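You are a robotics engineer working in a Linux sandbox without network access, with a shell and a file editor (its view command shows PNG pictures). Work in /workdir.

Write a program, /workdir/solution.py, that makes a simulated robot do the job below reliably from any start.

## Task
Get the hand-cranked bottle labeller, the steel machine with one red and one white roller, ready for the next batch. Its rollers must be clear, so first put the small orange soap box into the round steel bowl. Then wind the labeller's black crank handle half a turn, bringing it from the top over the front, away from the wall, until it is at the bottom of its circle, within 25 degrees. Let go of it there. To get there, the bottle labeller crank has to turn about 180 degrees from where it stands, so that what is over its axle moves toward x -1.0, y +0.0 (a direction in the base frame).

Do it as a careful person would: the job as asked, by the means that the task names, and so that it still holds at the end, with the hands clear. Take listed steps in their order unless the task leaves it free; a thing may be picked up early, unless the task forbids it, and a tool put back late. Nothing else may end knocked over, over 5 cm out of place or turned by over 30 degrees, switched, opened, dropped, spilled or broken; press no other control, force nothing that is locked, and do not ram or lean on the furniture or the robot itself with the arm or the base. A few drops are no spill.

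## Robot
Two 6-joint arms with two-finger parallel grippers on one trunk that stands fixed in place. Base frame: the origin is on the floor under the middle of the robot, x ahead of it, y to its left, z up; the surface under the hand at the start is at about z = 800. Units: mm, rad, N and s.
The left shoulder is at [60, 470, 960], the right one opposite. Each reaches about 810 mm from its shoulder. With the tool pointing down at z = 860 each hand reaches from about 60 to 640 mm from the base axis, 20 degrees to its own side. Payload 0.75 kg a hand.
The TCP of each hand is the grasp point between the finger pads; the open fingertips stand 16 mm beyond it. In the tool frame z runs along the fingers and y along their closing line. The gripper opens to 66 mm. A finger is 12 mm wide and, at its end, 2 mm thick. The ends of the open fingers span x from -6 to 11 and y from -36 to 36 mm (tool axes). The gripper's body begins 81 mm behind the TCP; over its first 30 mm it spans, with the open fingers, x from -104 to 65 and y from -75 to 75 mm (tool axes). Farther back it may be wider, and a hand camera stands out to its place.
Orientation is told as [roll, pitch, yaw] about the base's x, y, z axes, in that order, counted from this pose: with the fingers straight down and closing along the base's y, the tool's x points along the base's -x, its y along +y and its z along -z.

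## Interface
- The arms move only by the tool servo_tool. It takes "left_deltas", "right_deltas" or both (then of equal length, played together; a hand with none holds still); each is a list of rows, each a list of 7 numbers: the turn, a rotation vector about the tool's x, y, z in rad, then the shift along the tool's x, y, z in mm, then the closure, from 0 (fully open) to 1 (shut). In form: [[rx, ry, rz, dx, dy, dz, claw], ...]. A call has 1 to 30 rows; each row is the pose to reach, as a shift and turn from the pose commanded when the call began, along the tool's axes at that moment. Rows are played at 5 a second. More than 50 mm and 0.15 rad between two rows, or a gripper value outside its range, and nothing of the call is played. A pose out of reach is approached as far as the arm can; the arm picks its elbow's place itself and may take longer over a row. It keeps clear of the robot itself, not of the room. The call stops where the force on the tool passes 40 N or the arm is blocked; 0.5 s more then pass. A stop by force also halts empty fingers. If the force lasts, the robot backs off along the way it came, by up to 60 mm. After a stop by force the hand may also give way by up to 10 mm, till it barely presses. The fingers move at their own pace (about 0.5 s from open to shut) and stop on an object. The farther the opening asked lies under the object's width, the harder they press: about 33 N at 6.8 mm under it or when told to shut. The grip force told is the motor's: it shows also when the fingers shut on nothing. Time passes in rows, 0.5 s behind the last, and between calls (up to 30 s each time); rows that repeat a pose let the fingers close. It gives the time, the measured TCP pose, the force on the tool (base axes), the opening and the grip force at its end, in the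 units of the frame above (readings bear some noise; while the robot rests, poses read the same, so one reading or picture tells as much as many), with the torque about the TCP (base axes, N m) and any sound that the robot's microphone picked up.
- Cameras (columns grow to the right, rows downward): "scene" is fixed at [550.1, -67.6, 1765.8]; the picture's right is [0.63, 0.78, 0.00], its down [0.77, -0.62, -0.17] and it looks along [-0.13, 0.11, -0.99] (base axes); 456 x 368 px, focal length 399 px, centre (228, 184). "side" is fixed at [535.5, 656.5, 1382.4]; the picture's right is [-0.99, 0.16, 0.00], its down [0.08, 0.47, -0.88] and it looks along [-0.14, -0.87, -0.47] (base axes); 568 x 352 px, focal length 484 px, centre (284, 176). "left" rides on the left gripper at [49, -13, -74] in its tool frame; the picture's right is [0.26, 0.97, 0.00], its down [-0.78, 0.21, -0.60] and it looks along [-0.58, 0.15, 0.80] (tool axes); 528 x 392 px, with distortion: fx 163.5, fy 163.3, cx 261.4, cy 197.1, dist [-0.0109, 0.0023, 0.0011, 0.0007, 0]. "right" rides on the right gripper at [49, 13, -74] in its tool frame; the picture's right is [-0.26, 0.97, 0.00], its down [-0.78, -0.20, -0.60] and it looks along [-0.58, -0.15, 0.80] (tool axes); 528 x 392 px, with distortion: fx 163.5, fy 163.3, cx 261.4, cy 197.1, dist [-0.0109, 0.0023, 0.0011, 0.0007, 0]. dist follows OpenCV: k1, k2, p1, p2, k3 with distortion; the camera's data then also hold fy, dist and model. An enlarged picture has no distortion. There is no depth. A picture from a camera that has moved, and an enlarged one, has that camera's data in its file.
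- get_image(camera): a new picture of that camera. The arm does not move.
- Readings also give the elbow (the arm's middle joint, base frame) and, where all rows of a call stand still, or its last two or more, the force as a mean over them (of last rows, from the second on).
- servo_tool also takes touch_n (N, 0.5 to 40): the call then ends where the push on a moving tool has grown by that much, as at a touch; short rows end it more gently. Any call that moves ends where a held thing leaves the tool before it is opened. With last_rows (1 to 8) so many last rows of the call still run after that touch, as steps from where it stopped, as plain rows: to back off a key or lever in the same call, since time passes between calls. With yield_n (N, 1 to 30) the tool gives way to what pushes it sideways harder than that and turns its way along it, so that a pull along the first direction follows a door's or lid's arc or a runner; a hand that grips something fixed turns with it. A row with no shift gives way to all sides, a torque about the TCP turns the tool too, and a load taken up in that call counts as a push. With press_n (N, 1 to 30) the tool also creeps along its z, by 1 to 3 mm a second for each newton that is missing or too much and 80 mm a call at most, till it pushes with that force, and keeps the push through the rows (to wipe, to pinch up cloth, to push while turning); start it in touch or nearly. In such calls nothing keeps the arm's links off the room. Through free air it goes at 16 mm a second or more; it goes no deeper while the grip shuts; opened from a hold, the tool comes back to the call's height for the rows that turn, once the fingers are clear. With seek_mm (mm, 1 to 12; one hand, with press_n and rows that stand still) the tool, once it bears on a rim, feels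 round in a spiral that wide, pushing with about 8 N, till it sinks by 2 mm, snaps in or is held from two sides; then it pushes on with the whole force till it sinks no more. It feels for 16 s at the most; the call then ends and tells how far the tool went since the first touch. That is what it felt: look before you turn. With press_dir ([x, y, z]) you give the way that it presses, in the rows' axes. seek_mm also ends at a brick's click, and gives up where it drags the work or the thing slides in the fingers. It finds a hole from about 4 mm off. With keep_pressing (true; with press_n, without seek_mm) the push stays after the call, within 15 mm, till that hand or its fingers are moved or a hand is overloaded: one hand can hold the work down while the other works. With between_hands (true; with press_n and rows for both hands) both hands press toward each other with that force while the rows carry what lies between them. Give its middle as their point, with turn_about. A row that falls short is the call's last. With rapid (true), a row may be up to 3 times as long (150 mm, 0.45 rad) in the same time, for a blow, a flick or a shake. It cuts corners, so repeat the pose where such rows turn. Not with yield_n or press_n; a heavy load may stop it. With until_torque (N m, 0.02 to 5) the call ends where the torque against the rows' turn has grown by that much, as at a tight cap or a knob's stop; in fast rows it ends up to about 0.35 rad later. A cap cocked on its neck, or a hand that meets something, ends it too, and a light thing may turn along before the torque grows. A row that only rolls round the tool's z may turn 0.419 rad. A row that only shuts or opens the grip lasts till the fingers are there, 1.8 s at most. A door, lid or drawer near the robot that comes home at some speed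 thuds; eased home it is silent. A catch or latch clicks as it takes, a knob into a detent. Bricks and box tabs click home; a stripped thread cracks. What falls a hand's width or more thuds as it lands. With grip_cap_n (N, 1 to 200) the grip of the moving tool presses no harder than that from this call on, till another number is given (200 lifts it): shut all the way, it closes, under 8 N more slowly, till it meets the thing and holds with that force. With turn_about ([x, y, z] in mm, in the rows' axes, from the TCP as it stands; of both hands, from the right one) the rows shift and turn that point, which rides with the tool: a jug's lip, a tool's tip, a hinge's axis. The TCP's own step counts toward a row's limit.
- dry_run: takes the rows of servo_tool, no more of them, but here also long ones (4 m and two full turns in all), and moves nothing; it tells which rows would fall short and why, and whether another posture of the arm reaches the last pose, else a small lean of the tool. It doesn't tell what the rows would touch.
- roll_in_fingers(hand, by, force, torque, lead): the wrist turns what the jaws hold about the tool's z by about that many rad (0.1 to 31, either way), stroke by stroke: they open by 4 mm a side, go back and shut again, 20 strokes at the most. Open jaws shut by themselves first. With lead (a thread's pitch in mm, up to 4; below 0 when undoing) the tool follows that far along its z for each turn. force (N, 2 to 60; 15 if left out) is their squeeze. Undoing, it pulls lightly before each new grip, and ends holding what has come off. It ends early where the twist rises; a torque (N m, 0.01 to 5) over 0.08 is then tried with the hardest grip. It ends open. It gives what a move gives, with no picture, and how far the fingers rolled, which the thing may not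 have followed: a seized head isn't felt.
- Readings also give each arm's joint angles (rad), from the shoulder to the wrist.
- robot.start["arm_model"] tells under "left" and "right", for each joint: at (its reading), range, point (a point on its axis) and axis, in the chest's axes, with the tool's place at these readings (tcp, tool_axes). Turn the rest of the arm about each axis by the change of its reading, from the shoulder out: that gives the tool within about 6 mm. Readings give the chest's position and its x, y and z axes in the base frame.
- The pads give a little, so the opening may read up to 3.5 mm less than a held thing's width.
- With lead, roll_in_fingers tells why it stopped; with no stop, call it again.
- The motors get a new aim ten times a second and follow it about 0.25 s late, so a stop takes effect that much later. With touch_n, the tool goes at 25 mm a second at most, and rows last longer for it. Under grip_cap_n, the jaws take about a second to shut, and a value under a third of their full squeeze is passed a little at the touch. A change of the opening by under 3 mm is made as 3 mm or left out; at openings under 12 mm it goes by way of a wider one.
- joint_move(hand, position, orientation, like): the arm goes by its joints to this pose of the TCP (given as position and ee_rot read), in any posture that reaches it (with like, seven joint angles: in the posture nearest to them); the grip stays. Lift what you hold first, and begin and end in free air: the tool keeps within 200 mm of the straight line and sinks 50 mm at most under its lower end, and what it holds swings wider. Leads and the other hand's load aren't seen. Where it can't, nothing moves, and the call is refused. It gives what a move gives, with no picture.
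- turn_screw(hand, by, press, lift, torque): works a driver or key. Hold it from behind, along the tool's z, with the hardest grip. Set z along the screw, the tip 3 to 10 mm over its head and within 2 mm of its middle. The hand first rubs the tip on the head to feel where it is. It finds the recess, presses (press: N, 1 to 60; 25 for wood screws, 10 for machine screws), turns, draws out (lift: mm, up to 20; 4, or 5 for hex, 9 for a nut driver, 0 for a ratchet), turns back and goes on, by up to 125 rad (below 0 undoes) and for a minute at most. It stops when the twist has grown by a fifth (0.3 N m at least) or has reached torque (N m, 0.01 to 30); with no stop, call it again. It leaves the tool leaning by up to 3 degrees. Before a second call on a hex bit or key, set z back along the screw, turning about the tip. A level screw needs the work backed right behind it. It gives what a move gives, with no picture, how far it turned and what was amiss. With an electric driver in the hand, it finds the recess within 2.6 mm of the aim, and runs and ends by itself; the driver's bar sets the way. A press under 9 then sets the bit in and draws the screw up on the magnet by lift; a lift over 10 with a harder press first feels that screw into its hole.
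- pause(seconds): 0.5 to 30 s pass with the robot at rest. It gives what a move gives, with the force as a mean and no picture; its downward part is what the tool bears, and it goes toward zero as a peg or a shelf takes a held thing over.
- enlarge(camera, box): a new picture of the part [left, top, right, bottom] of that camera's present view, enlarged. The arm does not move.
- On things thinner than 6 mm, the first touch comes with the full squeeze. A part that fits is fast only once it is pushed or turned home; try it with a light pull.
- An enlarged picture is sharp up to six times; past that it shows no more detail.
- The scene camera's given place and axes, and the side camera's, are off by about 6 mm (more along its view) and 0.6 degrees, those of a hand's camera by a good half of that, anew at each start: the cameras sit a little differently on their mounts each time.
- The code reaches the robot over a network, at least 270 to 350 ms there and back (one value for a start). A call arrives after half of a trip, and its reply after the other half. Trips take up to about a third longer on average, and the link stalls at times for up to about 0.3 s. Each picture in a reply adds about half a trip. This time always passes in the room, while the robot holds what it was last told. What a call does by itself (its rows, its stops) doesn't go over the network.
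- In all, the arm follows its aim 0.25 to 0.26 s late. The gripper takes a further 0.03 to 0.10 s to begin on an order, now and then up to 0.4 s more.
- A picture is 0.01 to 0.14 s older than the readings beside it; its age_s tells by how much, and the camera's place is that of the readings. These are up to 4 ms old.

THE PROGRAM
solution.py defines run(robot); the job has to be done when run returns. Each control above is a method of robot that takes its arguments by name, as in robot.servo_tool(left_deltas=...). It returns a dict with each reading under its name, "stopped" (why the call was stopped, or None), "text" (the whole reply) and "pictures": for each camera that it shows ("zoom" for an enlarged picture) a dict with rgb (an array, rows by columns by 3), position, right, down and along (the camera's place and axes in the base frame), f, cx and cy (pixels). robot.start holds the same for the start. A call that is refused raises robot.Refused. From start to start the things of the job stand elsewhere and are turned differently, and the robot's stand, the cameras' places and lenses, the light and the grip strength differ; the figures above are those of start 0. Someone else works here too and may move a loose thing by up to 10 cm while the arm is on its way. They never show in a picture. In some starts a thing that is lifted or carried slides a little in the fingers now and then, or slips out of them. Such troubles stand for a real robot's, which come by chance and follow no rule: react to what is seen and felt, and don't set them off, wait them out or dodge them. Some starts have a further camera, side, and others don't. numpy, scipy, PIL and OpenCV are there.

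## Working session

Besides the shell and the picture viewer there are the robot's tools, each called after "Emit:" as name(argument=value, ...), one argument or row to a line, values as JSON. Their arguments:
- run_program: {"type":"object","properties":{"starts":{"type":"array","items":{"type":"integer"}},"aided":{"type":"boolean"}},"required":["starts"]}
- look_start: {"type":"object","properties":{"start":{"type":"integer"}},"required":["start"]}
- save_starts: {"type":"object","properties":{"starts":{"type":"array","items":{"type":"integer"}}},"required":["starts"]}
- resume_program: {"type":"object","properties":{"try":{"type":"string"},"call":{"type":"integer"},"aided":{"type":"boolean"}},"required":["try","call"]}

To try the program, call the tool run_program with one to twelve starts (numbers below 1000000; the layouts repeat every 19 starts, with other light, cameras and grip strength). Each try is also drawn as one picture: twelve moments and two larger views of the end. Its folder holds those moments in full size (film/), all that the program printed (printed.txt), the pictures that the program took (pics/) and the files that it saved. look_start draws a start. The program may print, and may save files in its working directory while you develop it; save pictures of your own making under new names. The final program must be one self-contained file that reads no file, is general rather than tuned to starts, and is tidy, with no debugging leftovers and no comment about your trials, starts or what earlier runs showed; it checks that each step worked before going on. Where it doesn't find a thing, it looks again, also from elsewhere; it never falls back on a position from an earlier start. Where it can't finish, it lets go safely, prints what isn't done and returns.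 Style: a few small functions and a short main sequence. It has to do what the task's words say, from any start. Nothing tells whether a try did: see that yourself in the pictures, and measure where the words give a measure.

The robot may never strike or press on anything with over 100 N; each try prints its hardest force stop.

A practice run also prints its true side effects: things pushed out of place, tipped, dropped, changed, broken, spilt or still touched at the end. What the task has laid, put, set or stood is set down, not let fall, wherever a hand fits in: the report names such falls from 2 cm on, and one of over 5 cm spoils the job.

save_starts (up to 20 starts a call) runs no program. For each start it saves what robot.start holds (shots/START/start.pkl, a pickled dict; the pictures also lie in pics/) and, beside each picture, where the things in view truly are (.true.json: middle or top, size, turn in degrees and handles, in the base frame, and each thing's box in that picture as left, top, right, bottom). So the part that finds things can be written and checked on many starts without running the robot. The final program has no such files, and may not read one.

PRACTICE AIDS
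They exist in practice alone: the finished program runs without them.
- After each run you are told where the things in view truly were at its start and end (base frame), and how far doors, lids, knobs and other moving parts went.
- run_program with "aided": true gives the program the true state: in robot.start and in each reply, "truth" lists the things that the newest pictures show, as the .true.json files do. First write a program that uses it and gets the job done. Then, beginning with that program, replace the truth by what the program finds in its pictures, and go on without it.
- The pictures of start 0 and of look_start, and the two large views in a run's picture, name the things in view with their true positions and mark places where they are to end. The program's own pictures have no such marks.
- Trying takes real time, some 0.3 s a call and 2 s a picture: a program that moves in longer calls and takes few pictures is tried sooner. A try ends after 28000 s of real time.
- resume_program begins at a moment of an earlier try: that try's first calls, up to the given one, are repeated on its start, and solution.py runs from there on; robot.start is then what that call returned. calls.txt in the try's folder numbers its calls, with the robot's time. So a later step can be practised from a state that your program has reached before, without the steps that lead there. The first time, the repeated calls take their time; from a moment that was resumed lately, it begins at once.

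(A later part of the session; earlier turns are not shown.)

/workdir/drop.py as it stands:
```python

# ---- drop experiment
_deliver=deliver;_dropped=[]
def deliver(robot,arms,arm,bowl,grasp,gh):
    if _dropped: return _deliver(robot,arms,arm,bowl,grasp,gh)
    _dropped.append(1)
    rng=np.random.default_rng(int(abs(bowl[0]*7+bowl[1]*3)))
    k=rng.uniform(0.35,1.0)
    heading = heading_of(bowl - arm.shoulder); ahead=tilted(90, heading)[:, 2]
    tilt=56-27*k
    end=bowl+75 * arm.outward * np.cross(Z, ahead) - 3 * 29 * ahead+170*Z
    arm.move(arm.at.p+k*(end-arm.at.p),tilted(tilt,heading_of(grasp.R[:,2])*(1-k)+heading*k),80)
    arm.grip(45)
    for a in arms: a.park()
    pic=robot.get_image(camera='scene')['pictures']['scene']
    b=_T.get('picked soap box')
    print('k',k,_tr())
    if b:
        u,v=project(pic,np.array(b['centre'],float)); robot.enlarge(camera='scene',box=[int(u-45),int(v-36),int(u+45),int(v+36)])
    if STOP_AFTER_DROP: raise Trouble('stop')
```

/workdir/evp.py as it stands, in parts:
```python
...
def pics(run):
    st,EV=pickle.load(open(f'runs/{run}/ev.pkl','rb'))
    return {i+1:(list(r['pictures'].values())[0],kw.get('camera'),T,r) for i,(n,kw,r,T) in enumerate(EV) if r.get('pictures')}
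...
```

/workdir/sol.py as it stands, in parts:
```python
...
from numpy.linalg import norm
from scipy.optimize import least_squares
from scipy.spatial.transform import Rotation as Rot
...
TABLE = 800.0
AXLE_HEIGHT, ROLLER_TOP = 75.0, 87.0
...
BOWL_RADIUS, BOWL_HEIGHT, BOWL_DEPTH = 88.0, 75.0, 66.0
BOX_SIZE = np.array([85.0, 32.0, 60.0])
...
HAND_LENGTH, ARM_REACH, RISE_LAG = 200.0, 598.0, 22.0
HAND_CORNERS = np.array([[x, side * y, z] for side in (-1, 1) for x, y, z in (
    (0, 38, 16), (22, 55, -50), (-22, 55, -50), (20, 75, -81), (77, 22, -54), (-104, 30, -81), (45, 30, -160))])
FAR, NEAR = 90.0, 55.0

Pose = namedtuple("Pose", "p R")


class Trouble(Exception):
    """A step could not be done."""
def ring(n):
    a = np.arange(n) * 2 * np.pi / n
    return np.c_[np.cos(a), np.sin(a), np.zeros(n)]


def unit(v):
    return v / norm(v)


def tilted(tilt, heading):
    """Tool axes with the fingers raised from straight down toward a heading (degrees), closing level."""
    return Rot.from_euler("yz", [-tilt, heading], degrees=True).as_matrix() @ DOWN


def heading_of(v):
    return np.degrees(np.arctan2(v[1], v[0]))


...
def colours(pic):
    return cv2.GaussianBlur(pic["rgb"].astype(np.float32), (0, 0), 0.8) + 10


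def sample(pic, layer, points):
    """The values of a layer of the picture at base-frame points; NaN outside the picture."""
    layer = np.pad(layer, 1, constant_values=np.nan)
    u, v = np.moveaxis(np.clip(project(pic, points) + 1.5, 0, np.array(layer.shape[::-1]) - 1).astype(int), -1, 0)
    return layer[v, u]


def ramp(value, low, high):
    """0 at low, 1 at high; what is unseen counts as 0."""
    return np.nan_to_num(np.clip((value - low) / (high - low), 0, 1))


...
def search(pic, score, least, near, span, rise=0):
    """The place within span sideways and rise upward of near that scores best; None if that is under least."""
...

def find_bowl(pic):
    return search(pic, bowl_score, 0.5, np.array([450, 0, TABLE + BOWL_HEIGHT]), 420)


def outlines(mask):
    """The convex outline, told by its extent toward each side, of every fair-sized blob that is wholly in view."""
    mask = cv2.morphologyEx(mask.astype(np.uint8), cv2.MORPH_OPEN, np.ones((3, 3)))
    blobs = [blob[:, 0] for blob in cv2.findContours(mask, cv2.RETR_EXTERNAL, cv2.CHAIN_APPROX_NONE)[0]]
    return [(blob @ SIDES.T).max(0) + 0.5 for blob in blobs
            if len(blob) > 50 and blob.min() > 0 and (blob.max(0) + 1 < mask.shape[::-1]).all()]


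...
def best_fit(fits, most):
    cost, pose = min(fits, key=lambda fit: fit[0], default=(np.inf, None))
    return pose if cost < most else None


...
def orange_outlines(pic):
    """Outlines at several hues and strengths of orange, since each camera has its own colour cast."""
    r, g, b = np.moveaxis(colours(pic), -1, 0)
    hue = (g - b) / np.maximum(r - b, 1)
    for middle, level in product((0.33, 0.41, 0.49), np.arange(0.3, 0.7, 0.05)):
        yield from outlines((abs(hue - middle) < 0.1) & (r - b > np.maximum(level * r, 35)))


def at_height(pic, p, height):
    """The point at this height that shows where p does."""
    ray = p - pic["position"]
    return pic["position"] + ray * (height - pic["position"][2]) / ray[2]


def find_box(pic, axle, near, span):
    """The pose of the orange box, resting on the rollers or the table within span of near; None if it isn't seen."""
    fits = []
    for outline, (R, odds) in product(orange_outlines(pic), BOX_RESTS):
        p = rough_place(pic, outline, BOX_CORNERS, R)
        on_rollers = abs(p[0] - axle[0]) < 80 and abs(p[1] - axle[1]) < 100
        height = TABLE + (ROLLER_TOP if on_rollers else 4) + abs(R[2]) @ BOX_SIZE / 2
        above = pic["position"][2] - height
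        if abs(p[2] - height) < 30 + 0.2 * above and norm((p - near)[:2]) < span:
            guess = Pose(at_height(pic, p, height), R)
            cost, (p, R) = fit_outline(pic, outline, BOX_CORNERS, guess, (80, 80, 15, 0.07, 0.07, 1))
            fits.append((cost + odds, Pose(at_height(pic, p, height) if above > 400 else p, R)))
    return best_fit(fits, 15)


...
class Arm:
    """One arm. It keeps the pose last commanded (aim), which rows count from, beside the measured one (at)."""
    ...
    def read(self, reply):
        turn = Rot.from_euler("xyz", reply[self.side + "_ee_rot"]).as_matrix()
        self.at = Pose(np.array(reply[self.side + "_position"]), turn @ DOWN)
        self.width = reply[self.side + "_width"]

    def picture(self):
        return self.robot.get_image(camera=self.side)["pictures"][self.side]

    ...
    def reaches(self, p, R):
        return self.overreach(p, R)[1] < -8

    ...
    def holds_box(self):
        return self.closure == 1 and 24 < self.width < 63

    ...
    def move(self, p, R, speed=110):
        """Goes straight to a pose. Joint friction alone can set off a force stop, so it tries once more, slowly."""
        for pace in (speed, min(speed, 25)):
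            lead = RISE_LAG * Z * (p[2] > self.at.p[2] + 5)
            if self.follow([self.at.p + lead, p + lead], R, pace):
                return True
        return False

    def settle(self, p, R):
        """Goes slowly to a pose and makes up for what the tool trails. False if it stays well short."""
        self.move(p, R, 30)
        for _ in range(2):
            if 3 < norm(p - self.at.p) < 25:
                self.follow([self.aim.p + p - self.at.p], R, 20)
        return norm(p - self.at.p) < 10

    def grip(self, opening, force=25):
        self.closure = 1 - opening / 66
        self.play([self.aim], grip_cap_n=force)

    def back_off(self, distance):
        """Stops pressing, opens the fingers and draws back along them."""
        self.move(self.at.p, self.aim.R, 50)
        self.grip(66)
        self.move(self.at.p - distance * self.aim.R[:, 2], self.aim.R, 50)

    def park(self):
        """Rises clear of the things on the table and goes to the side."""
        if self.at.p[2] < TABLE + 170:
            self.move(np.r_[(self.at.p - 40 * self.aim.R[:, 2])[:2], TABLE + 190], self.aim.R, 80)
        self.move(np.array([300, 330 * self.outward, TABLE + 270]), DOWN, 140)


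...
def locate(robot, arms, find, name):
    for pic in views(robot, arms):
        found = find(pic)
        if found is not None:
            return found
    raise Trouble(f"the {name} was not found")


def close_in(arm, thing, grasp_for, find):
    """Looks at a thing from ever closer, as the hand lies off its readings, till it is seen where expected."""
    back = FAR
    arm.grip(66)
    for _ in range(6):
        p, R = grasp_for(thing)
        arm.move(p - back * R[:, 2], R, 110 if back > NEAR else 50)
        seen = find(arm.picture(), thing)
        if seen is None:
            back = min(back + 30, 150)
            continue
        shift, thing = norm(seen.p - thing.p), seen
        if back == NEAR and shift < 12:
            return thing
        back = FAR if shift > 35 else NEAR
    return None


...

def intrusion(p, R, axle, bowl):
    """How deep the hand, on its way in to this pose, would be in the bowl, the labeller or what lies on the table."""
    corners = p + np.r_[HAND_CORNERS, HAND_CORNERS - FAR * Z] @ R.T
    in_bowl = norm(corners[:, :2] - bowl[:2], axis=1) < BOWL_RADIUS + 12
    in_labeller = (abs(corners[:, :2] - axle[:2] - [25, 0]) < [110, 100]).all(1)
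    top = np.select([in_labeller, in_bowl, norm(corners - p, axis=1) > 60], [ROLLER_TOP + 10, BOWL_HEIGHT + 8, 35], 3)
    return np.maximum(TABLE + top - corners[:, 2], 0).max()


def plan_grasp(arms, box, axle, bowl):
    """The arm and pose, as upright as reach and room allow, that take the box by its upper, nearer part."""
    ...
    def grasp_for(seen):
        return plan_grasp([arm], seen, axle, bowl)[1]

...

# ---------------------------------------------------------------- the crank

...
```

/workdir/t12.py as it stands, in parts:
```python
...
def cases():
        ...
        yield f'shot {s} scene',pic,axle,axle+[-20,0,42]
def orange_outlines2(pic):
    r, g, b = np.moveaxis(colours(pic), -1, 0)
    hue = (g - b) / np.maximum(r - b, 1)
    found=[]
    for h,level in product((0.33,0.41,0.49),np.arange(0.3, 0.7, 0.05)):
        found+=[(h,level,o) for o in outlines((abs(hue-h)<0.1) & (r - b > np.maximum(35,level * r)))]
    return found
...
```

```bash
cd /workdir; python - <<'E'
s=open('sol.py').read()
old=s[s.index("def orange_outlines"):s.index("def at_height")]
new='''def box_outlines(pic):
    """Outlines of orange things, at several levels as cameras differ: alone, then joined with a cream face."""
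    r, g, b = np.moveaxis(colours(pic), -1, 0)
    hue, redness = (g - b) / np.maximum(r - b, 1), np.log(r / g)
    for least_hue, level in product((0.22, 0.32), (0.3, 0.24, 0.18, 0.13)):
        orange = (hue > least_hue) & (hue < 0.62) & (redness > np.median(redness) + level) & (r - b > 35)
        yield from outlines(orange)
    for level in (100, 125, 150, 175, 200):
        blobs, count = ndimage.label(ndimage.binary_closing(orange | (b > level), iterations=2))
        yield from outlines((ndimage.mean(orange, blobs, range(count + 1)) > 0.12)[blobs])


'''
s=s.replace(old,new).replace("product(orange_outlines(pic)","product(box_outlines(pic)")
s=s.replace("from scipy.optimize","from scipy import ndimage\nfrom scipy.optimize")
open('sol.py','w').write(s)
E
cat > t15.py <<'E'
import sys,glob,pickle,os,re,time,json; from sol import *; from evp import pics
import sol
from multiprocessing import Pool
import t12
np.set_printoptions(precision=0,suppress=True,linewidth=170)
def more():
    for run in [f'01{r}_start{s}' for r in (1,2) for s in (0,1,5,8,11,13)]+['013_start1']:
        P=pics(run);seen=[]
        logged={int(m[1]) for l in open(f'runs/{run}/log.txt') if (m:=re.match(r'# (\d+) find_box',l))}
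        for k in P:
            pic,cam,T,_=P[k]
            if 'picked soap box' not in T or 'bottle labeller crank' not in T: continue
            b=np.array(T['picked soap box']['centre']);axle=np.array(T['bottle labeller crank']['centre'])*[1,1,0]+[0,-29,875]
            if b[2]>900 or pic['f']>900: continue
            if cam=='scene':
                if any(norm(b-o)<3 for o in seen): continue
                seen.append(b)
            elif k not in logged and run!='013_start1': continue
            elif run=='012_start13' and k>70: continue
            yield f"{run} {k} {cam} t{T['picked soap box']['tilt']}",pic,axle,b
def one(c):
    name,pic,axle,ref=c; t=time.time(); got=[]
    sol.best_fit=lambda fits,most:got.extend(fits)
    find_box(pic,axle,axle,450)
    T=[(c,p.p-ref,np.argmax(abs(p.R[2]))) for c,p in got if norm(p.p-ref)<45];F=[(c,p.p-ref,np.argmax(abs(p.R[2]))) for c,p in got if norm(p.p-ref)>=45]
    b=lambda L:min(L,key=lambda x:x[0]) if L else (99,np.zeros(3),0)
    return name,b(T),b(F),time.time()-t
if __name__=='__main__':
    f=lambda m:f'{m[0]:5.1f} {m[1]} up{m[2]}'
    with Pool(2) as p:
        res=list(p.imap(one,t12.cases()))
        for kind in ('scene','hand'):
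            R=[r for r in res if ('scene' in r[0])==(kind=='scene')]
            print(kind,len(R),'true cost',np.percentile([r[1][0] for r in R],[0,50,90,100]),'false',np.percentile([r[2][0] for r in R],[0,10,50]),'time',np.mean([r[3] for r in R]))
            print(' err mean',np.mean([r[1][1] for r in R],0),'sd',np.std([r[1][1] for r in R],0))
        for r in res:
            if r[1][0]>8 or r[2][0]<r[1][0]+5 or r[1][2]!=2 or abs(r[1][1]).max()>20: print(f'{r[0]:28s} T {f(r[1]):30s} F {f(r[2]):30s}')
        print()
        for r in p.imap(one,more()): print(f'{r[0]:28s} T {f(r[1]):30s} F {f(r[2]):30s}')
E
python t15.py
```

```text
scene 70 true cost [ 2.  5.  9. 99.] false [ 4. 11. 20.] time 0.9737069164003644
 err mean [2. 1. 6.] sd [ 6.  3. 10.]
hand 35 true cost [1. 1. 2. 3.] false [ 6. 23. 36.] time 0.9709175722939628
 err mean [ 0.  0. -0.] sd [4. 1. 2.]
009_start11 8 left           T   2.0 [ 2.  1. -2.] up2        F   6.4 [-43.  -6.  45.] up2    
009_start17 29 scene         T  11.1 [-7. -2. 29.] up2        F  22.4 [ 209. -502.   15.] up1 
009_start8 32 scene          T  99.0 [0. 0. 0.] up0           F   3.6 [ 7.  8. 85.] up2       
009_start9 5 scene           T   5.4 [ 1. -3. 22.] up2        F  10.8 [-211. -135.  -48.] up0 
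009_start9 31 scene          T   6.7 [ 2. -2. 10.] up2        F  10.5 [  15. -253.   22.] up0 
010_start1010 5 scene        T   2.6 [-2.  2. 23.] up2        F  29.5 [-76. 144. -60.] up2    
010_start1010 31 scene       T  99.0 [0. 0. 0.] up0           F   6.0 [ 7.  1. 57.] up2       
010_start202 30 scene        T  99.0 [0. 0. 0.] up0           F   6.0 [ 4.  9. 68.] up2       
010_start303 5 scene         T   5.2 [-2.  4. 38.] up2        F  13.3 [ 0.  5. 50.] up0       
010_start303 32 scene        T  99.0 [0. 0. 0.] up0           F   4.9 [20. 10. 91.] up2       
010_start404 5 scene         T   4.1 [-19.   3.  31.] up2     F  10.5 [-27.   4.  44.] up0    
010_start404 31 scene        T   7.2 [-11.   1.  33.] up2     F  10.7 [ 218. -391.   33.] up2 
010_start505 28 scene        T   5.8 [ 2. 12. 25.] up2        F  22.3 [-130.  -43.   38.] up0 
010_start606 28 scene        T   2.1 [ 4.  2. 24.] up2        F  99.0 [0. 0. 0.] up0          
010_start707 31 scene        T  10.4 [-10.   2.  38.] up2     F  15.6 [-14.   3.  50.] up0    
shot 9 scene                 T   6.8 [8. 1. 0.] up2           F  11.1 [-203. -132.  -70.] up0 
shot 13 scene                T   8.4 [ 4. -2.  0.] up2        F  14.4 [-339. -127.  -70.] up0 
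shot 24 scene                T   6.7 [8. 4. 0.] up2           F  11.0 [-342. -127.  -70.] up0 
shot 33 scene                T   9.3 [ 7. -1.  0.] up2        F  12.6 [  5. -29. -83.] up2    
shot 35 scene                T   8.0 [3. 3. 0.] up2           F  33.3 [ -9. 199. -83.] up2    

011_start0 21 scene t0       T  12.2 [10. -4.  4.] up2        F  14.1 [-19. -94.  16.] up0    
011_start1 21 scene t0       T  14.0 [ 5. -6.  4.] up2        F  15.9 [ -86. -100.   16.] up0 
011_start5 22 scene t0       T   9.9 [  7. -13.   4.] up2     F  99.0 [0. 0. 0.] up0          
011_start8 20 scene t30      T  10.6 [6. 7. 0.] up2           F  14.8 [  -8. -106.   12.] up0 
011_start11 21 scene t0      T  11.2 [11.  1.  4.] up2        F  22.4 [  64. -182.    4.] up2 
011_start13 23 scene t90     T  11.6 [ 6.  2. -8.] up2        F  12.5 [ -6. -80.  -8.] up2    
012_start0 21 scene t0       T   7.1 [ 7. -6.  4.] up2        F  14.4 [-39. -88.  16.] up0    
012_start0 29 right t0       T   1.0 [ 8.  8. -6.] up2        F  99.0 [0. 0. 0.] up0          
012_start0 31 right t0       T   0.8 [6. 5. 1.] up2           F  99.0 [0. 0. 0.] up0          
012_start0 50 scene t0       T   3.5 [ 0. -6. -5.] up2        F  14.6 [   6. -231.    7.] up0 
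012_start1 21 scene t0       T  11.5 [ 7. -5.  4.] up2        F  16.3 [-91. -94.  16.] up0    
012_start1 29 right t0       T   1.8 [ 4.  5. -3.] up2        F  11.0 [265. -41.  -7.] up1    
012_start1 31 right t0       T   0.8 [1. 5. 2.] up2           F  17.3 [-105. -112.  -35.] up1 
012_start1 45 scene t90      T  23.9 [-7. 17. 18.] up2        F  12.7 [ 59. 162.  18.] up2    
012_start5 21 scene t87      T   3.6 [  2. -16.  -1.] up1     F  34.9 [ 11. 145.  13.] up2    
012_start8 19 scene t0       T   4.4 [ 8. -4.  4.] up2        F  75.3 [ 38. 142. -10.] up1    
012_start8 27 right t0       T   4.6 [ 14.   5. -15.] up2     F  99.0 [0. 0. 0.] up0          
012_start8 29 right t0       T   2.5 [ 8.  6. -9.] up2        F  99.0 [0. 0. 0.] up0          
012_start8 48 scene t0       T   5.1 [ 5. -5. -5.] up2        F  14.8 [  19. -214.    8.] up0 
012_start11 21 scene t0      T   5.5 [5. 4. 4.] up2           F  21.9 [  97. -197.    4.] up2 
012_start11 29 left t0       T   3.4 [-4. -7. -7.] up2        F  21.7 [ 332. -337.   70.] up2 
012_start11 31 left t0       T   3.2 [-1. -4. -6.] up2        F  99.0 [0. 0. 0.] up0          
012_start11 51 scene t0      T   3.6 [ 2. -0. -5.] up2        F  21.5 [103. -14.  -5.] up2    
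012_start13 21 scene t90     T  11.9 [6. 5. 5.] up0           F  14.7 [-109.   24.    4.] up0 
012_start13 29 right t90     T   6.3 [  8.  13. -10.] up0     F  37.1 [ 23.  28. -40.] up1    
012_start13 31 right t90     T   6.0 [ 6. 10. -4.] up0        F  39.5 [ 22.  25. -32.] up1    
012_start13 33 right t90     T   6.1 [ 4.  9. -2.] up0        F  41.3 [ 22.  26. -32.] up1    
012_start13 45 scene t90     T  13.7 [6. 5. 4.] up0           F  26.0 [151. 205.  -8.] up2    
012_start13 49 right t90     T   6.1 [ 6. 12. -7.] up0        F  36.0 [ 23.  28. -40.] up1    
012_start13 51 right t90     T   5.8 [ 4.  9. -3.] up0        F  43.5 [ 23.  25. -34.] up1    
012_start13 70 scene t90     T  23.4 [-0.  5. -4.] up0        F  28.5 [ 84.   7. -17.] up2    
013_start1 2 scene t90       T  20.5 [-6. 18. 18.] up2        F  13.4 [ 61. 162.  18.] up2    
013_start1 7 right t90       T   1.7 [1. 6. 5.] up1           F  22.9 [-24.   8.  38.] up0    
013_start1 9 right t90       T   1.5 [1. 7. 4.] up1           F  12.8 [416. 392.  -4.] up1    
013_start1 11 right t90      T   2.0 [1. 7. 3.] up1           F  33.4 [ 296. -165.  -45.] up1 
013_start1 13 right t90      T  22.9 [-8. 11.  1.] up1        F  25.3 [-74.   1.  50.] up0    
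013_start1 15 right t90      T   8.2 [-11.   8.   7.] up1     F  28.5 [-61.  -1.  33.] up0    
013_start1 17 right t90      T  27.5 [ 1.  9. -2.] up1        F  35.9 [-42.  -0.  20.] up1    
```

```bash
cd /workdir; python - <<'E'
s=open('sol.py').read()
old=s[s.index("def box_outlines"):s.index("def at_height")]
new='''def orange_mask(pic, hue=0.41, spread=0.18, strength=0.3):
    """Pixels about this hue (0 red, 1 yellow) and at least this strong that are redder than wood."""
    r, g, b = np.moveaxis(colours(pic), -1, 0)
    return ((abs(g - b - hue * (r - b)) < spread * (r - b)) & (r - b > np.maximum(strength * r, 35))
            & (r / g > 1.13 * np.median(r / g)))


def box_outlines(pic):
    """Outlines of orange things, at several levels as cameras differ: alone, then joined with a cream face."""
    for hue, strength in product((0.33, 0.41, 0.49), np.arange(0.3, 0.7, 0.05)):
        yield from outlines(orange_mask(pic, hue, 0.1, strength))
    orange, blue = orange_mask(pic, strength=0.4), colours(pic)[..., 2]
    for level in range(80, 201, 15):
        blobs, count = ndimage.label(ndimage.binary_closing(orange | (blue > level)))
        yield from outlines((ndimage.mean(orange, blobs, range(count + 1)) > 0.12)[blobs])


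'''
s=s.replace(old,new)
open('sol.py','w').write(s)
E
sed -i 's/norm(p.p-ref)<45/norm((p.p-ref)[:2])<35/; s/norm(p.p-ref)>=45/norm((p.p-ref)[:2])>=35/; s/abs(r\[1\]\[1\]).max()>20/abs(r[1][1][:2]).max()>15/' t15.py; python t15.py
```

```text
scene 70 true cost [ 2.  5.  7. 10.] false [ 7. 11. 19.] time 1.8396566084453039
 err mean [ 2.  1. 11.] sd [ 6.  3. 19.]
hand 35 true cost [1. 1. 2. 2.] false [ 7. 13. 20.] time 2.4456818512507845
 err mean [-1.  0.  0.] sd [3. 0. 1.]
009_start17 5 scene          T   5.0 [-13.   1.  19.] up2     F   9.5 [  33. -342.  -64.] up2 
009_start17 29 scene         T  10.1 [-6. -2. 29.] up2        F   9.5 [ 329. -435.   29.] up2 
010_start303 32 scene        T   7.1 [21. 10. 91.] up2        F  22.5 [120.  52.  91.] up2    
010_start404 5 scene         T   4.2 [-18.   3.  31.] up2     F  11.8 [  20. -337.  -52.] up2 
010_start707 31 scene        T   6.6 [-12.   7.  38.] up2     F   7.9 [ 267. -362.   38.] up2 
shot 13 scene                T   8.3 [ 4. -2. -0.] up2        F  19.3 [-340. -127.  -70.] up0 
shot 31 scene                T   3.2 [12.  3.  0.] up2        F   6.6 [ 62.  11. -83.] up2    
shot 33 scene                T   8.7 [ 7. -2.  0.] up2        F  18.5 [-293. -152.  -70.] up0 

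011_start0 21 scene t0       T   3.9 [ 5. -4.  4.] up2        F  16.7 [-29. -95.  16.] up0    
011_start1 21 scene t0       T   6.3 [ 3. -8.  4.] up2        F  15.1 [ -86. -100.   16.] up0 
011_start5 22 scene t0       T   3.7 [  4. -16.   4.] up2     F  99.0 [0. 0. 0.] up0          
011_start8 20 scene t30      T   6.7 [-1.  6.  0.] up2        F  12.7 [ -13. -110.   12.] up0 
011_start11 21 scene t0      T   5.5 [ 6. -1.  4.] up2        F  20.1 [  63. -181.    4.] up2 
011_start13 23 scene t90     T   8.1 [ 1.  2. -8.] up2        F  13.4 [-89.  35.   5.] up0    
012_start0 21 scene t0       T   2.6 [ 3. -8.  4.] up2        F  19.3 [-40. -88.  16.] up0    
012_start0 29 right t0       T   1.1 [ 7.  8. -3.] up2        F  22.2 [ 265. -382.  -40.] up2 
012_start0 31 right t0       T   0.8 [7. 6. 1.] up2           F  31.0 [ 259. -296.  -13.] up1 
012_start0 50 scene t0       T   2.8 [ 0. -6. -5.] up2        F  18.7 [   5. -230.    8.] up0 
012_start1 21 scene t0       T   8.9 [ 3. -9.  4.] up2        F  18.0 [-98. -96.  16.] up0    
012_start1 29 right t0       T   1.6 [ 5.  4. -6.] up2        F  13.3 [171. -26.  35.] up1    
012_start1 31 right t0       T   0.8 [0. 5. 4.] up2           F  17.9 [128.   8.  60.] up1    
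012_start1 45 scene t90      T  22.1 [-5.  8. 18.] up2        F  13.0 [-81.   6.  30.] up0    
012_start5 21 scene t87      T   3.1 [  2. -16.  -1.] up1     F  99.0 [0. 0. 0.] up0          
012_start8 19 scene t0       T   3.4 [ 7. -4.  4.] up2        F  31.9 [ 41. 161.   4.] up2    
012_start8 27 right t0       T   1.6 [11.  4. -7.] up2        F  99.0 [0. 0. 0.] up0          
012_start8 29 right t0       T   1.6 [ 6.  6. -3.] up2        F  99.0 [0. 0. 0.] up0          
012_start8 48 scene t0       T   4.4 [ 5. -5. -5.] up2        F  14.6 [  15. -218.    7.] up0 
012_start11 21 scene t0      T   1.9 [3. 1. 4.] up2           F  21.5 [  96. -195.    4.] up2 
012_start11 29 left t0       T   1.4 [-4. -6. -3.] up2        F  99.0 [0. 0. 0.] up0          
012_start11 31 left t0       T   1.3 [-3. -4. -3.] up2        F  12.3 [ 147. -174.  103.] up2 
012_start11 51 scene t0      T   3.3 [ 1.  0. -5.] up2        F  21.1 [ 96. -14.  -5.] up2    
012_start13 21 scene t90     T   9.1 [4. 5. 4.] up0           F  19.1 [-110.   23.    4.] up0 
012_start13 29 right t90     T   6.7 [2. 8. 6.] up0           F  30.0 [ 145. -148.   70.] up0 
012_start13 31 right t90     T   6.3 [4. 9. 0.] up0           F  22.9 [ 42.  34. -46.] up0    
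012_start13 33 right t90     T   6.2 [1. 7. 4.] up0           F  12.8 [ 61.  58. -79.] up1    
012_start13 45 scene t90     T   9.8 [3. 5. 4.] up0           F  22.6 [-102.   33.    4.] up0 
012_start13 49 right t90     T   6.6 [3. 8. 3.] up0           F  31.5 [ 135. -140.   79.] up0 
012_start13 51 right t90     T   6.2 [1. 7. 4.] up0           F  18.9 [ 47.  35. -49.] up0    
012_start13 70 scene t90     T  23.2 [-1.  5. -4.] up0        F  22.6 [-163. -174.   -4.] up0 
013_start1 2 scene t90       T  18.9 [-7.  8. 18.] up2        F  12.9 [-82.   6.  30.] up0    
013_start1 7 right t90       T   1.4 [1. 6. 5.] up1           F  22.9 [-80.   5.   1.] up0    
013_start1 9 right t90       T   0.9 [1. 6. 5.] up1           F  12.2 [374. 130. -24.] up1    
013_start1 11 right t90      T   1.4 [1. 6. 5.] up1           F   7.5 [438. 151.  -8.] up1    
013_start1 13 right t90      T  13.2 [-7.  8.  5.] up1        F  11.6 [543. 153. -57.] up2    
013_start1 15 right t90      T   7.0 [-12.   8.   9.] up1     F   6.9 [467. 149.   2.] up1    
013_start1 17 right t90      T   9.1 [-10.   5.   4.] up1     F  11.5 [706. 223.  20.] up2    
```

```bash
cd /workdir; cat > t16.py <<'E'
from sol import *
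import types
np.set_printoptions(precision=0,suppress=True,linewidth=170)
def mk(side):
    a=Arm.__new__(Arm);a.side=side;a.outward=1 if side=='left' else -1;a.shoulder=np.array([60,470*a.outward,960.]);return a
arms=[mk('left'),mk('right')]
axle=np.array([698,-80,875.]);bowl=np.array([500,0,875.])
for y in (-100,-80,-55):
  for z in (900,917,935):
    out=[]
    for x in (678,690,700,710,720,730):
        try:
            a,g=plan_grasp(arms[1:],Pose(np.array([x,y,z*1.]),np.eye(3)),axle,bowl)[:2]
            out.append(f'{x}: t{np.degrees(np.arccos(-g.R[2,2])):.0f} h{heading_of(g.R[:,2]):.0f} i{intrusion(g.p,g.R,axle,bowl):.0f}')
        except Trouble: out.append(f'{x}: -')
    print(y,z,' | '.join(out))
E
python t16.py; grep -h "find_box" runs/0{09,10}*/log.txt | awk '{print $4,$5,$6}' | tr -d '[].' | awk '$1>660 && $1<800' | sort -n | tail -8
```

```text
-100 900 678: t48 h0 i0 | 690: t52 h0 i0 | 700: t56 h0 i0 | 710: t60 h0 i0 | 720: t60 h6 i0 | 730: t60 h12 i16
-100 917 678: t52 h0 i0 | 690: t56 h0 i0 | 700: t56 h0 i0 | 710: t60 h0 i0 | 720: t60 h6 i0 | 730: t60 h12 i0
-100 935 678: t52 h0 i0 | 690: t56 h0 i0 | 700: t60 h0 i0 | 710: t60 h6 i0 | 720: t60 h6 i0 | 730: t60 h12 i0
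-80 900 678: t56 h0 i0 | 690: t60 h0 i2 | 700: t56 h6 i0 | 710: t60 h6 i0 | 720: t60 h12 i16 | 730: -
-80 917 678: t56 h0 i0 | 690: t60 h0 i0 | 700: t60 h6 i0 | 710: t60 h12 i0 | 720: t60 h12 i0 | 730: -
-80 935 678: t56 h0 i0 | 690: t60 h0 i0 | 700: t60 h6 i0 | 710: t60 h12 i0 | 720: - | 730: -
-55 900 678: t56 h6 i0 | 690: t60 h6 i2 | 700: t60 h12 i2 | 710: - | 720: - | 730: -
-55 917 678: t60 h6 i0 | 690: t60 h12 i0 | 700: t60 h12 i0 | 710: - | 720: - | 730: -
-55 935 678: t60 h6 i0 | 690: t60 h12 i0 | 700: - | 710: - | 720: - | 730: -
689 -83 916
 691 -101
691 -82 907
691 -84 917
692 -80 898
694 -67 895
696 -73 909
703 -77 921
```

```bash
cd /workdir; cp sol.py sol_v1.py; python - <<'E'
s=open('sol.py').read()
def swap(a,b,new):
    global s
    s=s[:s.index(a)]+new+s[s.index(b):]
def rep(a,b):
    global s
    assert a in s,a
    s=s.replace(a,b)
rep("    return best_fit(fits, 15)","    return best_fit(fits, 12)")
rep('''def find_bowl(pic):
    return search(pic, bowl_score, 0.5, np.array([450, 0, TABLE + BOWL_HEIGHT]), 420)
''','''def find_bowl(pic):
    """The middle of the bowl's rim and whether the orange box shows inside it; None if the bowl isn't seen."""
    bowl = search(pic, bowl_score, 0.5, np.array([450, 0, TABLE + BOWL_HEIGHT]), 420)
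    if bowl is None:
        return None
    opening = bowl + np.concatenate([radius * ring(radius) for radius in range(5, 75, 5)])
    return bowl, ramp(sample(pic, 1.0 * orange_mask(pic), opening), 0, 1).mean() > 0.04
''')
rep('''Pose = namedtuple("Pose", "p R")
''','''Pose = namedtuple("Pose", "p R")
Grasp = namedtuple("Grasp", "p R arm width opening foot")
''')
rep('''        """Rises clear of the things on the table and goes to the side."""
''','''        """Opens empty fingers, rises clear of the things on the table and goes to the side."""
        if self.closure and not self.holds_box():
            self.grip(66)
''')
rep('''    back = FAR
    arm.grip(66)
''','''    back = FAR
''')
rep('''        p, R = grasp_for(thing)
''','''        p, R = grasp_for(thing)[:2]
''')
swap("def intrusion","# ---------------------------------------------------------------- the crank",'''def intrusion(p, R, opening, axle, bowl):
    """How deep the hand, on its way in to this pose, would be in the bowl, the labeller or what lies on the table."""
    corners = HAND_CORNERS.copy()
    corners[::7, 1] *= (opening + 10) / 76
    corners = p + np.r_[corners, corners - FAR * Z] @ R.T
    in_labeller = (abs(corners[:, :2] - axle[:2] - [25, 0]) < [110, 100]).all(1)
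    top = TABLE + np.select([in_labeller, norm(corners - p, axis=1) > 60], [ROLLER_TOP + 10, 35], 3)
    in_bowl = np.minimum(BOWL_RADIUS + 15 - norm((corners - bowl)[:, :2], axis=1), bowl[2] + 8 - corners[:, 2])
    return max(0, *(top - corners[:, 2]), *in_bowl)


def plan_grasp(arms, box, axle, bowl):
    """The grasp of the box's upper part that is as upright and square as reach and room allow."""
    up = np.argmax(abs(box.R[2]))
    across = 2 if up == 1 else 1
    height, width, length = BOX_SIZE[[up, across, 3 - up - across]]
    opening = min(width + max(12, norm((box.p - bowl)[:2]) - BOWL_RADIUS - 30), 66)
    plans = []
    for arm, flip, skew, tilt, end in product(arms, (-90, 90), range(-18, 19, 6), range(8, 69, 4), (0, -1, 1)):
        heading = heading_of(box.R[:, across]) + flip
        R, ahead = tilted(tilt, heading + skew), tilted(90, heading)[:, 2]
        p = box.p + (height / 2 - 9) * Z + end * (length / 2 - 18) * ahead
        if arm.reaches(p, R) and unit(box.p - arm.shoulder) @ ahead > -0.2:
            cost = tilt ** 2 / 30 + abs(skew) * width / 12 + 8 * abs(end) + 5 * intrusion(p, R, opening, axle, bowl)
            plans.append((cost, Grasp(p, R, arm, width, opening, (box.p - height / 2 * Z - p) @ R)))
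    if not plans:
        raise Trouble("the soap box lies out of reach")
    return min(plans, key=lambda plan: plan[0])[1]


def pick_box(arm, box, axle, bowl):
    """Grips and lifts the box. Gives the grasp, or None if the fingers didn't get it."""
    box = close_in(arm, box, lambda seen: plan_grasp([arm], seen, axle, bowl),
                   lambda pic, last: find_box(pic, axle, last.p, 130))
    if box is None:
        return None
    grasp = plan_grasp([arm], box, axle, bowl)
    arm.grip(grasp.opening)
    arm.settle(grasp.p - 35 * grasp.R[:, 2], grasp.R)
    if arm.settle(grasp.p, grasp.R):
        arm.grip(0)
    if not arm.holds_box() or abs(arm.width - grasp.width) > 6:
        arm.back_off(FAR, grasp.opening)
        return None
    toward_shoulder = unit((arm.shoulder - grasp.p) * [1, 1, 0])
    arm.move(np.r_[grasp.p[:2], max(grasp.p[2] + 55, TABLE + 175)] + 12 * toward_shoulder, grasp.R, 50)
    return grasp


def let_go(arm):
    """Opens the fingers round the box that has been set down, and leaves upward."""
    arm.move(arm.at.p, arm.aim.R, 50)
    arm.grip(min(arm.width + 24, 66))
    arm.move(arm.at.p + 100 * Z - 30 * arm.aim.R[:, 2], arm.aim.R, 60)


def set_in_bowl(arm, grasp, bowl):
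    """Sights the rim from beside the bowl and from over it, then sets the box on its floor if all is well."""
    heading, tilt = heading_of(bowl - arm.shoulder), max(np.degrees(np.arccos(-grasp.R[2, 2])) / 2, 10)
    while tilt < 45 and not arm.reaches(bowl + 100 * Z, tilted(tilt, heading)):
        tilt += 3
    R, ahead = tilted(tilt, heading), tilted(90, heading)[:, 2]
    beside = 75 * arm.outward * np.cross(Z, ahead) - 3 * tilt * ahead
    for offset, span, least in ((beside + 170 * Z, 132, 0.4), (115 * Z - 25 * ahead, 30, 0.22)):
        arm.move(bowl + offset, R, 80)
        bowl = search(arm.picture(), bowl_score, least, bowl, span, 24) if arm.holds_box() else None
        if bowl is None:
            return
    down = bowl - BOWL_DEPTH * Z - R @ grasp.foot - 5 * ahead
    down[2] = max(down[2], bowl[2] - (R @ HAND_CAMERA)[2]) - 5
    arm.settle(down + 85 * Z, R)
    arm.move(down, R, 30)
    if arm.holds_box() and arm.at.p[2] < down[2] + 40:
        let_go(arm)


def deliver(robot, arms, grasp, bowl):
    """Takes the held box to the bowl, looking for the bowl anew if need be; else sets it back where it was."""
    arm = grasp.arm
    try:
        for _ in range(3):
            set_in_bowl(arm, grasp, bowl)
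            arm.park()
            if not arm.holds_box():
                return
            bowl, _ = locate(robot, arms, find_bowl, "bowl")
        raise Trouble("the soap box could not be lowered into the bowl")
    finally:
        if arm.holds_box():
            arm.move(grasp.p + 90 * Z, grasp.R, 80)
            arm.move(grasp.p, grasp.R, 30)
            let_go(arm)


def clear_rollers(robot, arms, axle):
    """Brings the box into the bowl, from wherever it lies, till it is seen there."""
    for tries_left in range(5, -1, -1):
        for arm in arms:
            arm.park()
        bowl, box_inside = locate(robot, arms, find_bowl, "bowl")
        if box_inside:
            return
        if not tries_left:
            raise Trouble("the soap box could not be brought into the bowl")
        box = locate(robot, arms, lambda pic: find_box(pic, axle, (axle + bowl) / 2, 300), "soap box")
        grasp = pick_box(plan_grasp(arms, box, axle, bowl).arm, box, axle, bowl)
        if grasp:
            deliver(robot, arms, grasp, bowl)


''')
rep('''    def back_off(self, distance):
        """Stops pressing, opens the fingers and draws back along them."""
        self.move(self.at.p, self.aim.R, 50)
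        self.grip(66)''','''    def back_off(self, distance, opening=66):
        """Stops pressing, opens the fingers and draws back along them."""
        self.move(self.at.p, self.aim.R, 50)
        self.grip(opening)''')
rep('''HAND_CORNERS = np.array([[x, side * y, z] for side in (-1, 1) for x, y, z in (
    (0, 38, 16), (22, 55, -50), (-22, 55, -50), (20, 75, -81), (77, 22, -54), (-104, 30, -81), (45, 30, -160))])
''','''HAND_CAMERA = (77, 22, -54)
HAND_CORNERS = [(22, 55, -50), (-22, 55, -50), (20, 75, -81), (-104, 30, -81), (45, 30, -160), HAND_CAMERA]
''')
rep('''    corners = HAND_CORNERS.copy()
    corners[::7, 1] *= (opening + 10) / 76
    corners = p + np.r_[corners, corners - FAR * Z] @ R.T
''','''    side = np.array([(0, opening / 2 + 5, 16), *HAND_CORNERS])
    hand = np.r_[side, side * [1, -1, 1]]
    corners = p + np.r_[hand, hand - FAR * Z] @ R.T
''')
open('sol.py','w').write(s)
d=open('drop.py').read()
d=d.replace("def deliver(robot,arms,arm,bowl,grasp,gh):\n    if _dropped: return _deliver(robot,arms,arm,bowl,grasp,gh)","def deliver(robot,arms,grasp,bowl):\n    arm=grasp.arm\n    if _dropped: return _deliver(robot,arms,grasp,bowl)")
d=d.replace("    if b:\n","    if 0:\n")
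open('drop.py','w').write(d)
E
sed -i 's/a,g=plan_grasp(arms\[1:\],Pose(np.array(\[x,y,z\*1.\]),np.eye(3)),axle,bowl)\[:2\]/g=plan_grasp(arms[1:],Pose(np.array([x,y,z*1.]),np.eye(3)),axle,bowl)/; s/intrusion(g.p,g.R,axle/intrusion(g.p,g.R,66,axle/' t16.py; time python t16.py
cat > t17.py <<'E'
import glob,pickle; from sol import *; from evp import pics
import re
np.set_printoptions(precision=3,suppress=True,linewidth=170)
def share(pic):
    bowl=find_bowl(pic)[0]
    opening = bowl + np.concatenate([radius * ring(radius) for radius in range(5, 75, 5)])
    return ramp(sample(pic, 1.0 * orange_mask(pic), opening), 0, 1).mean()
full=[];empty=[]
for d in sorted(glob.glob('runs/0*/log.txt')):
    run=d.split('/')[1]
    if not '009'<=run<'013': continue
    P=pics(run);L=open(d).read()
    m=re.findall(r'# (\d+) let_go',L);k0=int(m[-1]) if m else 999
    ks=[k for k in P if P[k][1]=='scene' and P[k][0]['f']<900 and k>2]
    a=[k for k in ks if k<k0];b=[k for k in ks if k>k0]
    empty+=[share(P[k][0]) for k in {a[0],a[-1]}]; full+=[share(P[k][0]) for k in b[:1]]
print(np.sort(full));print(np.sort(empty)[-10:],len(empty))
E
python t17.py
```

```text
-100 900 678: t48 h0 i0 | 690: t52 h0 i0 | 700: t56 h0 i0 | 710: t60 h0 i0 | 720: t52 h18 i3 | 730: t56 h18 i10
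-100 917 678: t48 h0 i0 | 690: t52 h0 i0 | 700: t56 h0 i0 | 710: t60 h0 i0 | 720: t60 h6 i0 | 730: t60 h12 i0
-100 935 678: t52 h0 i0 | 690: t56 h0 i0 | 700: t60 h0 i0 | 710: t60 h6 i0 | 720: t60 h6 i0 | 730: t60 h12 i0
-80 900 678: t48 h6 i0 | 690: t52 h6 i0 | 700: t56 h6 i0 | 710: t60 h6 i0 | 720: t60 h12 i16 | 730: t60 h18 i16
-80 917 678: t56 h0 i0 | 690: t60 h0 i0 | 700: t60 h6 i0 | 710: t60 h12 i0 | 720: t60 h18 i0 | 730: t64 h18 i5
-80 935 678: t56 h0 i0 | 690: t56 h6 i0 | 700: t60 h6 i0 | 710: t60 h12 i0 | 720: t60 h18 i0 | 730: t64 h18 i0
-55 900 678: t56 h6 i0 | 690: t56 h12 i0 | 700: t56 h18 i0 | 710: t60 h18 i0 | 720: t64 h18 i22 | 730: -
-55 917 678: t60 h6 i0 | 690: t60 h12 i0 | 700: t60 h18 i0 | 710: t68 h12 i0 | 720: t68 h18 i10 | 730: -
-55 935 678: t60 h6 i0 | 690: t60 h12 i0 | 700: t60 h18 i0 | 710: t64 h18 i0 | 720: t68 h18 i0 | 730: -
[0.12  0.126 0.141 0.141 0.145 0.149 0.15  0.154 0.158 0.162 0.162 0.162 0.164 0.164 0.164 0.173 0.189 0.194 0.204]
[0. 0. 0. 0. 0. 0. 0. 0. 0. 0.] 56
real	0m1.341s
user	0m1.478s
sys	0m0.050s
```

```bash
cd /workdir; sed -i 's/0, 1).mean() > 0.04/0, 1).mean() > 0.025/' sol.py
cat >> drop.py <<'E'
def wind_crank(arm,axle): pass
E
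(cat sol.py dev.py drop.py; echo "STOP_AFTER_DROP=False") > solution.py; python -c "import solution"; rm -f log.txt
```

```text
(no output)
```

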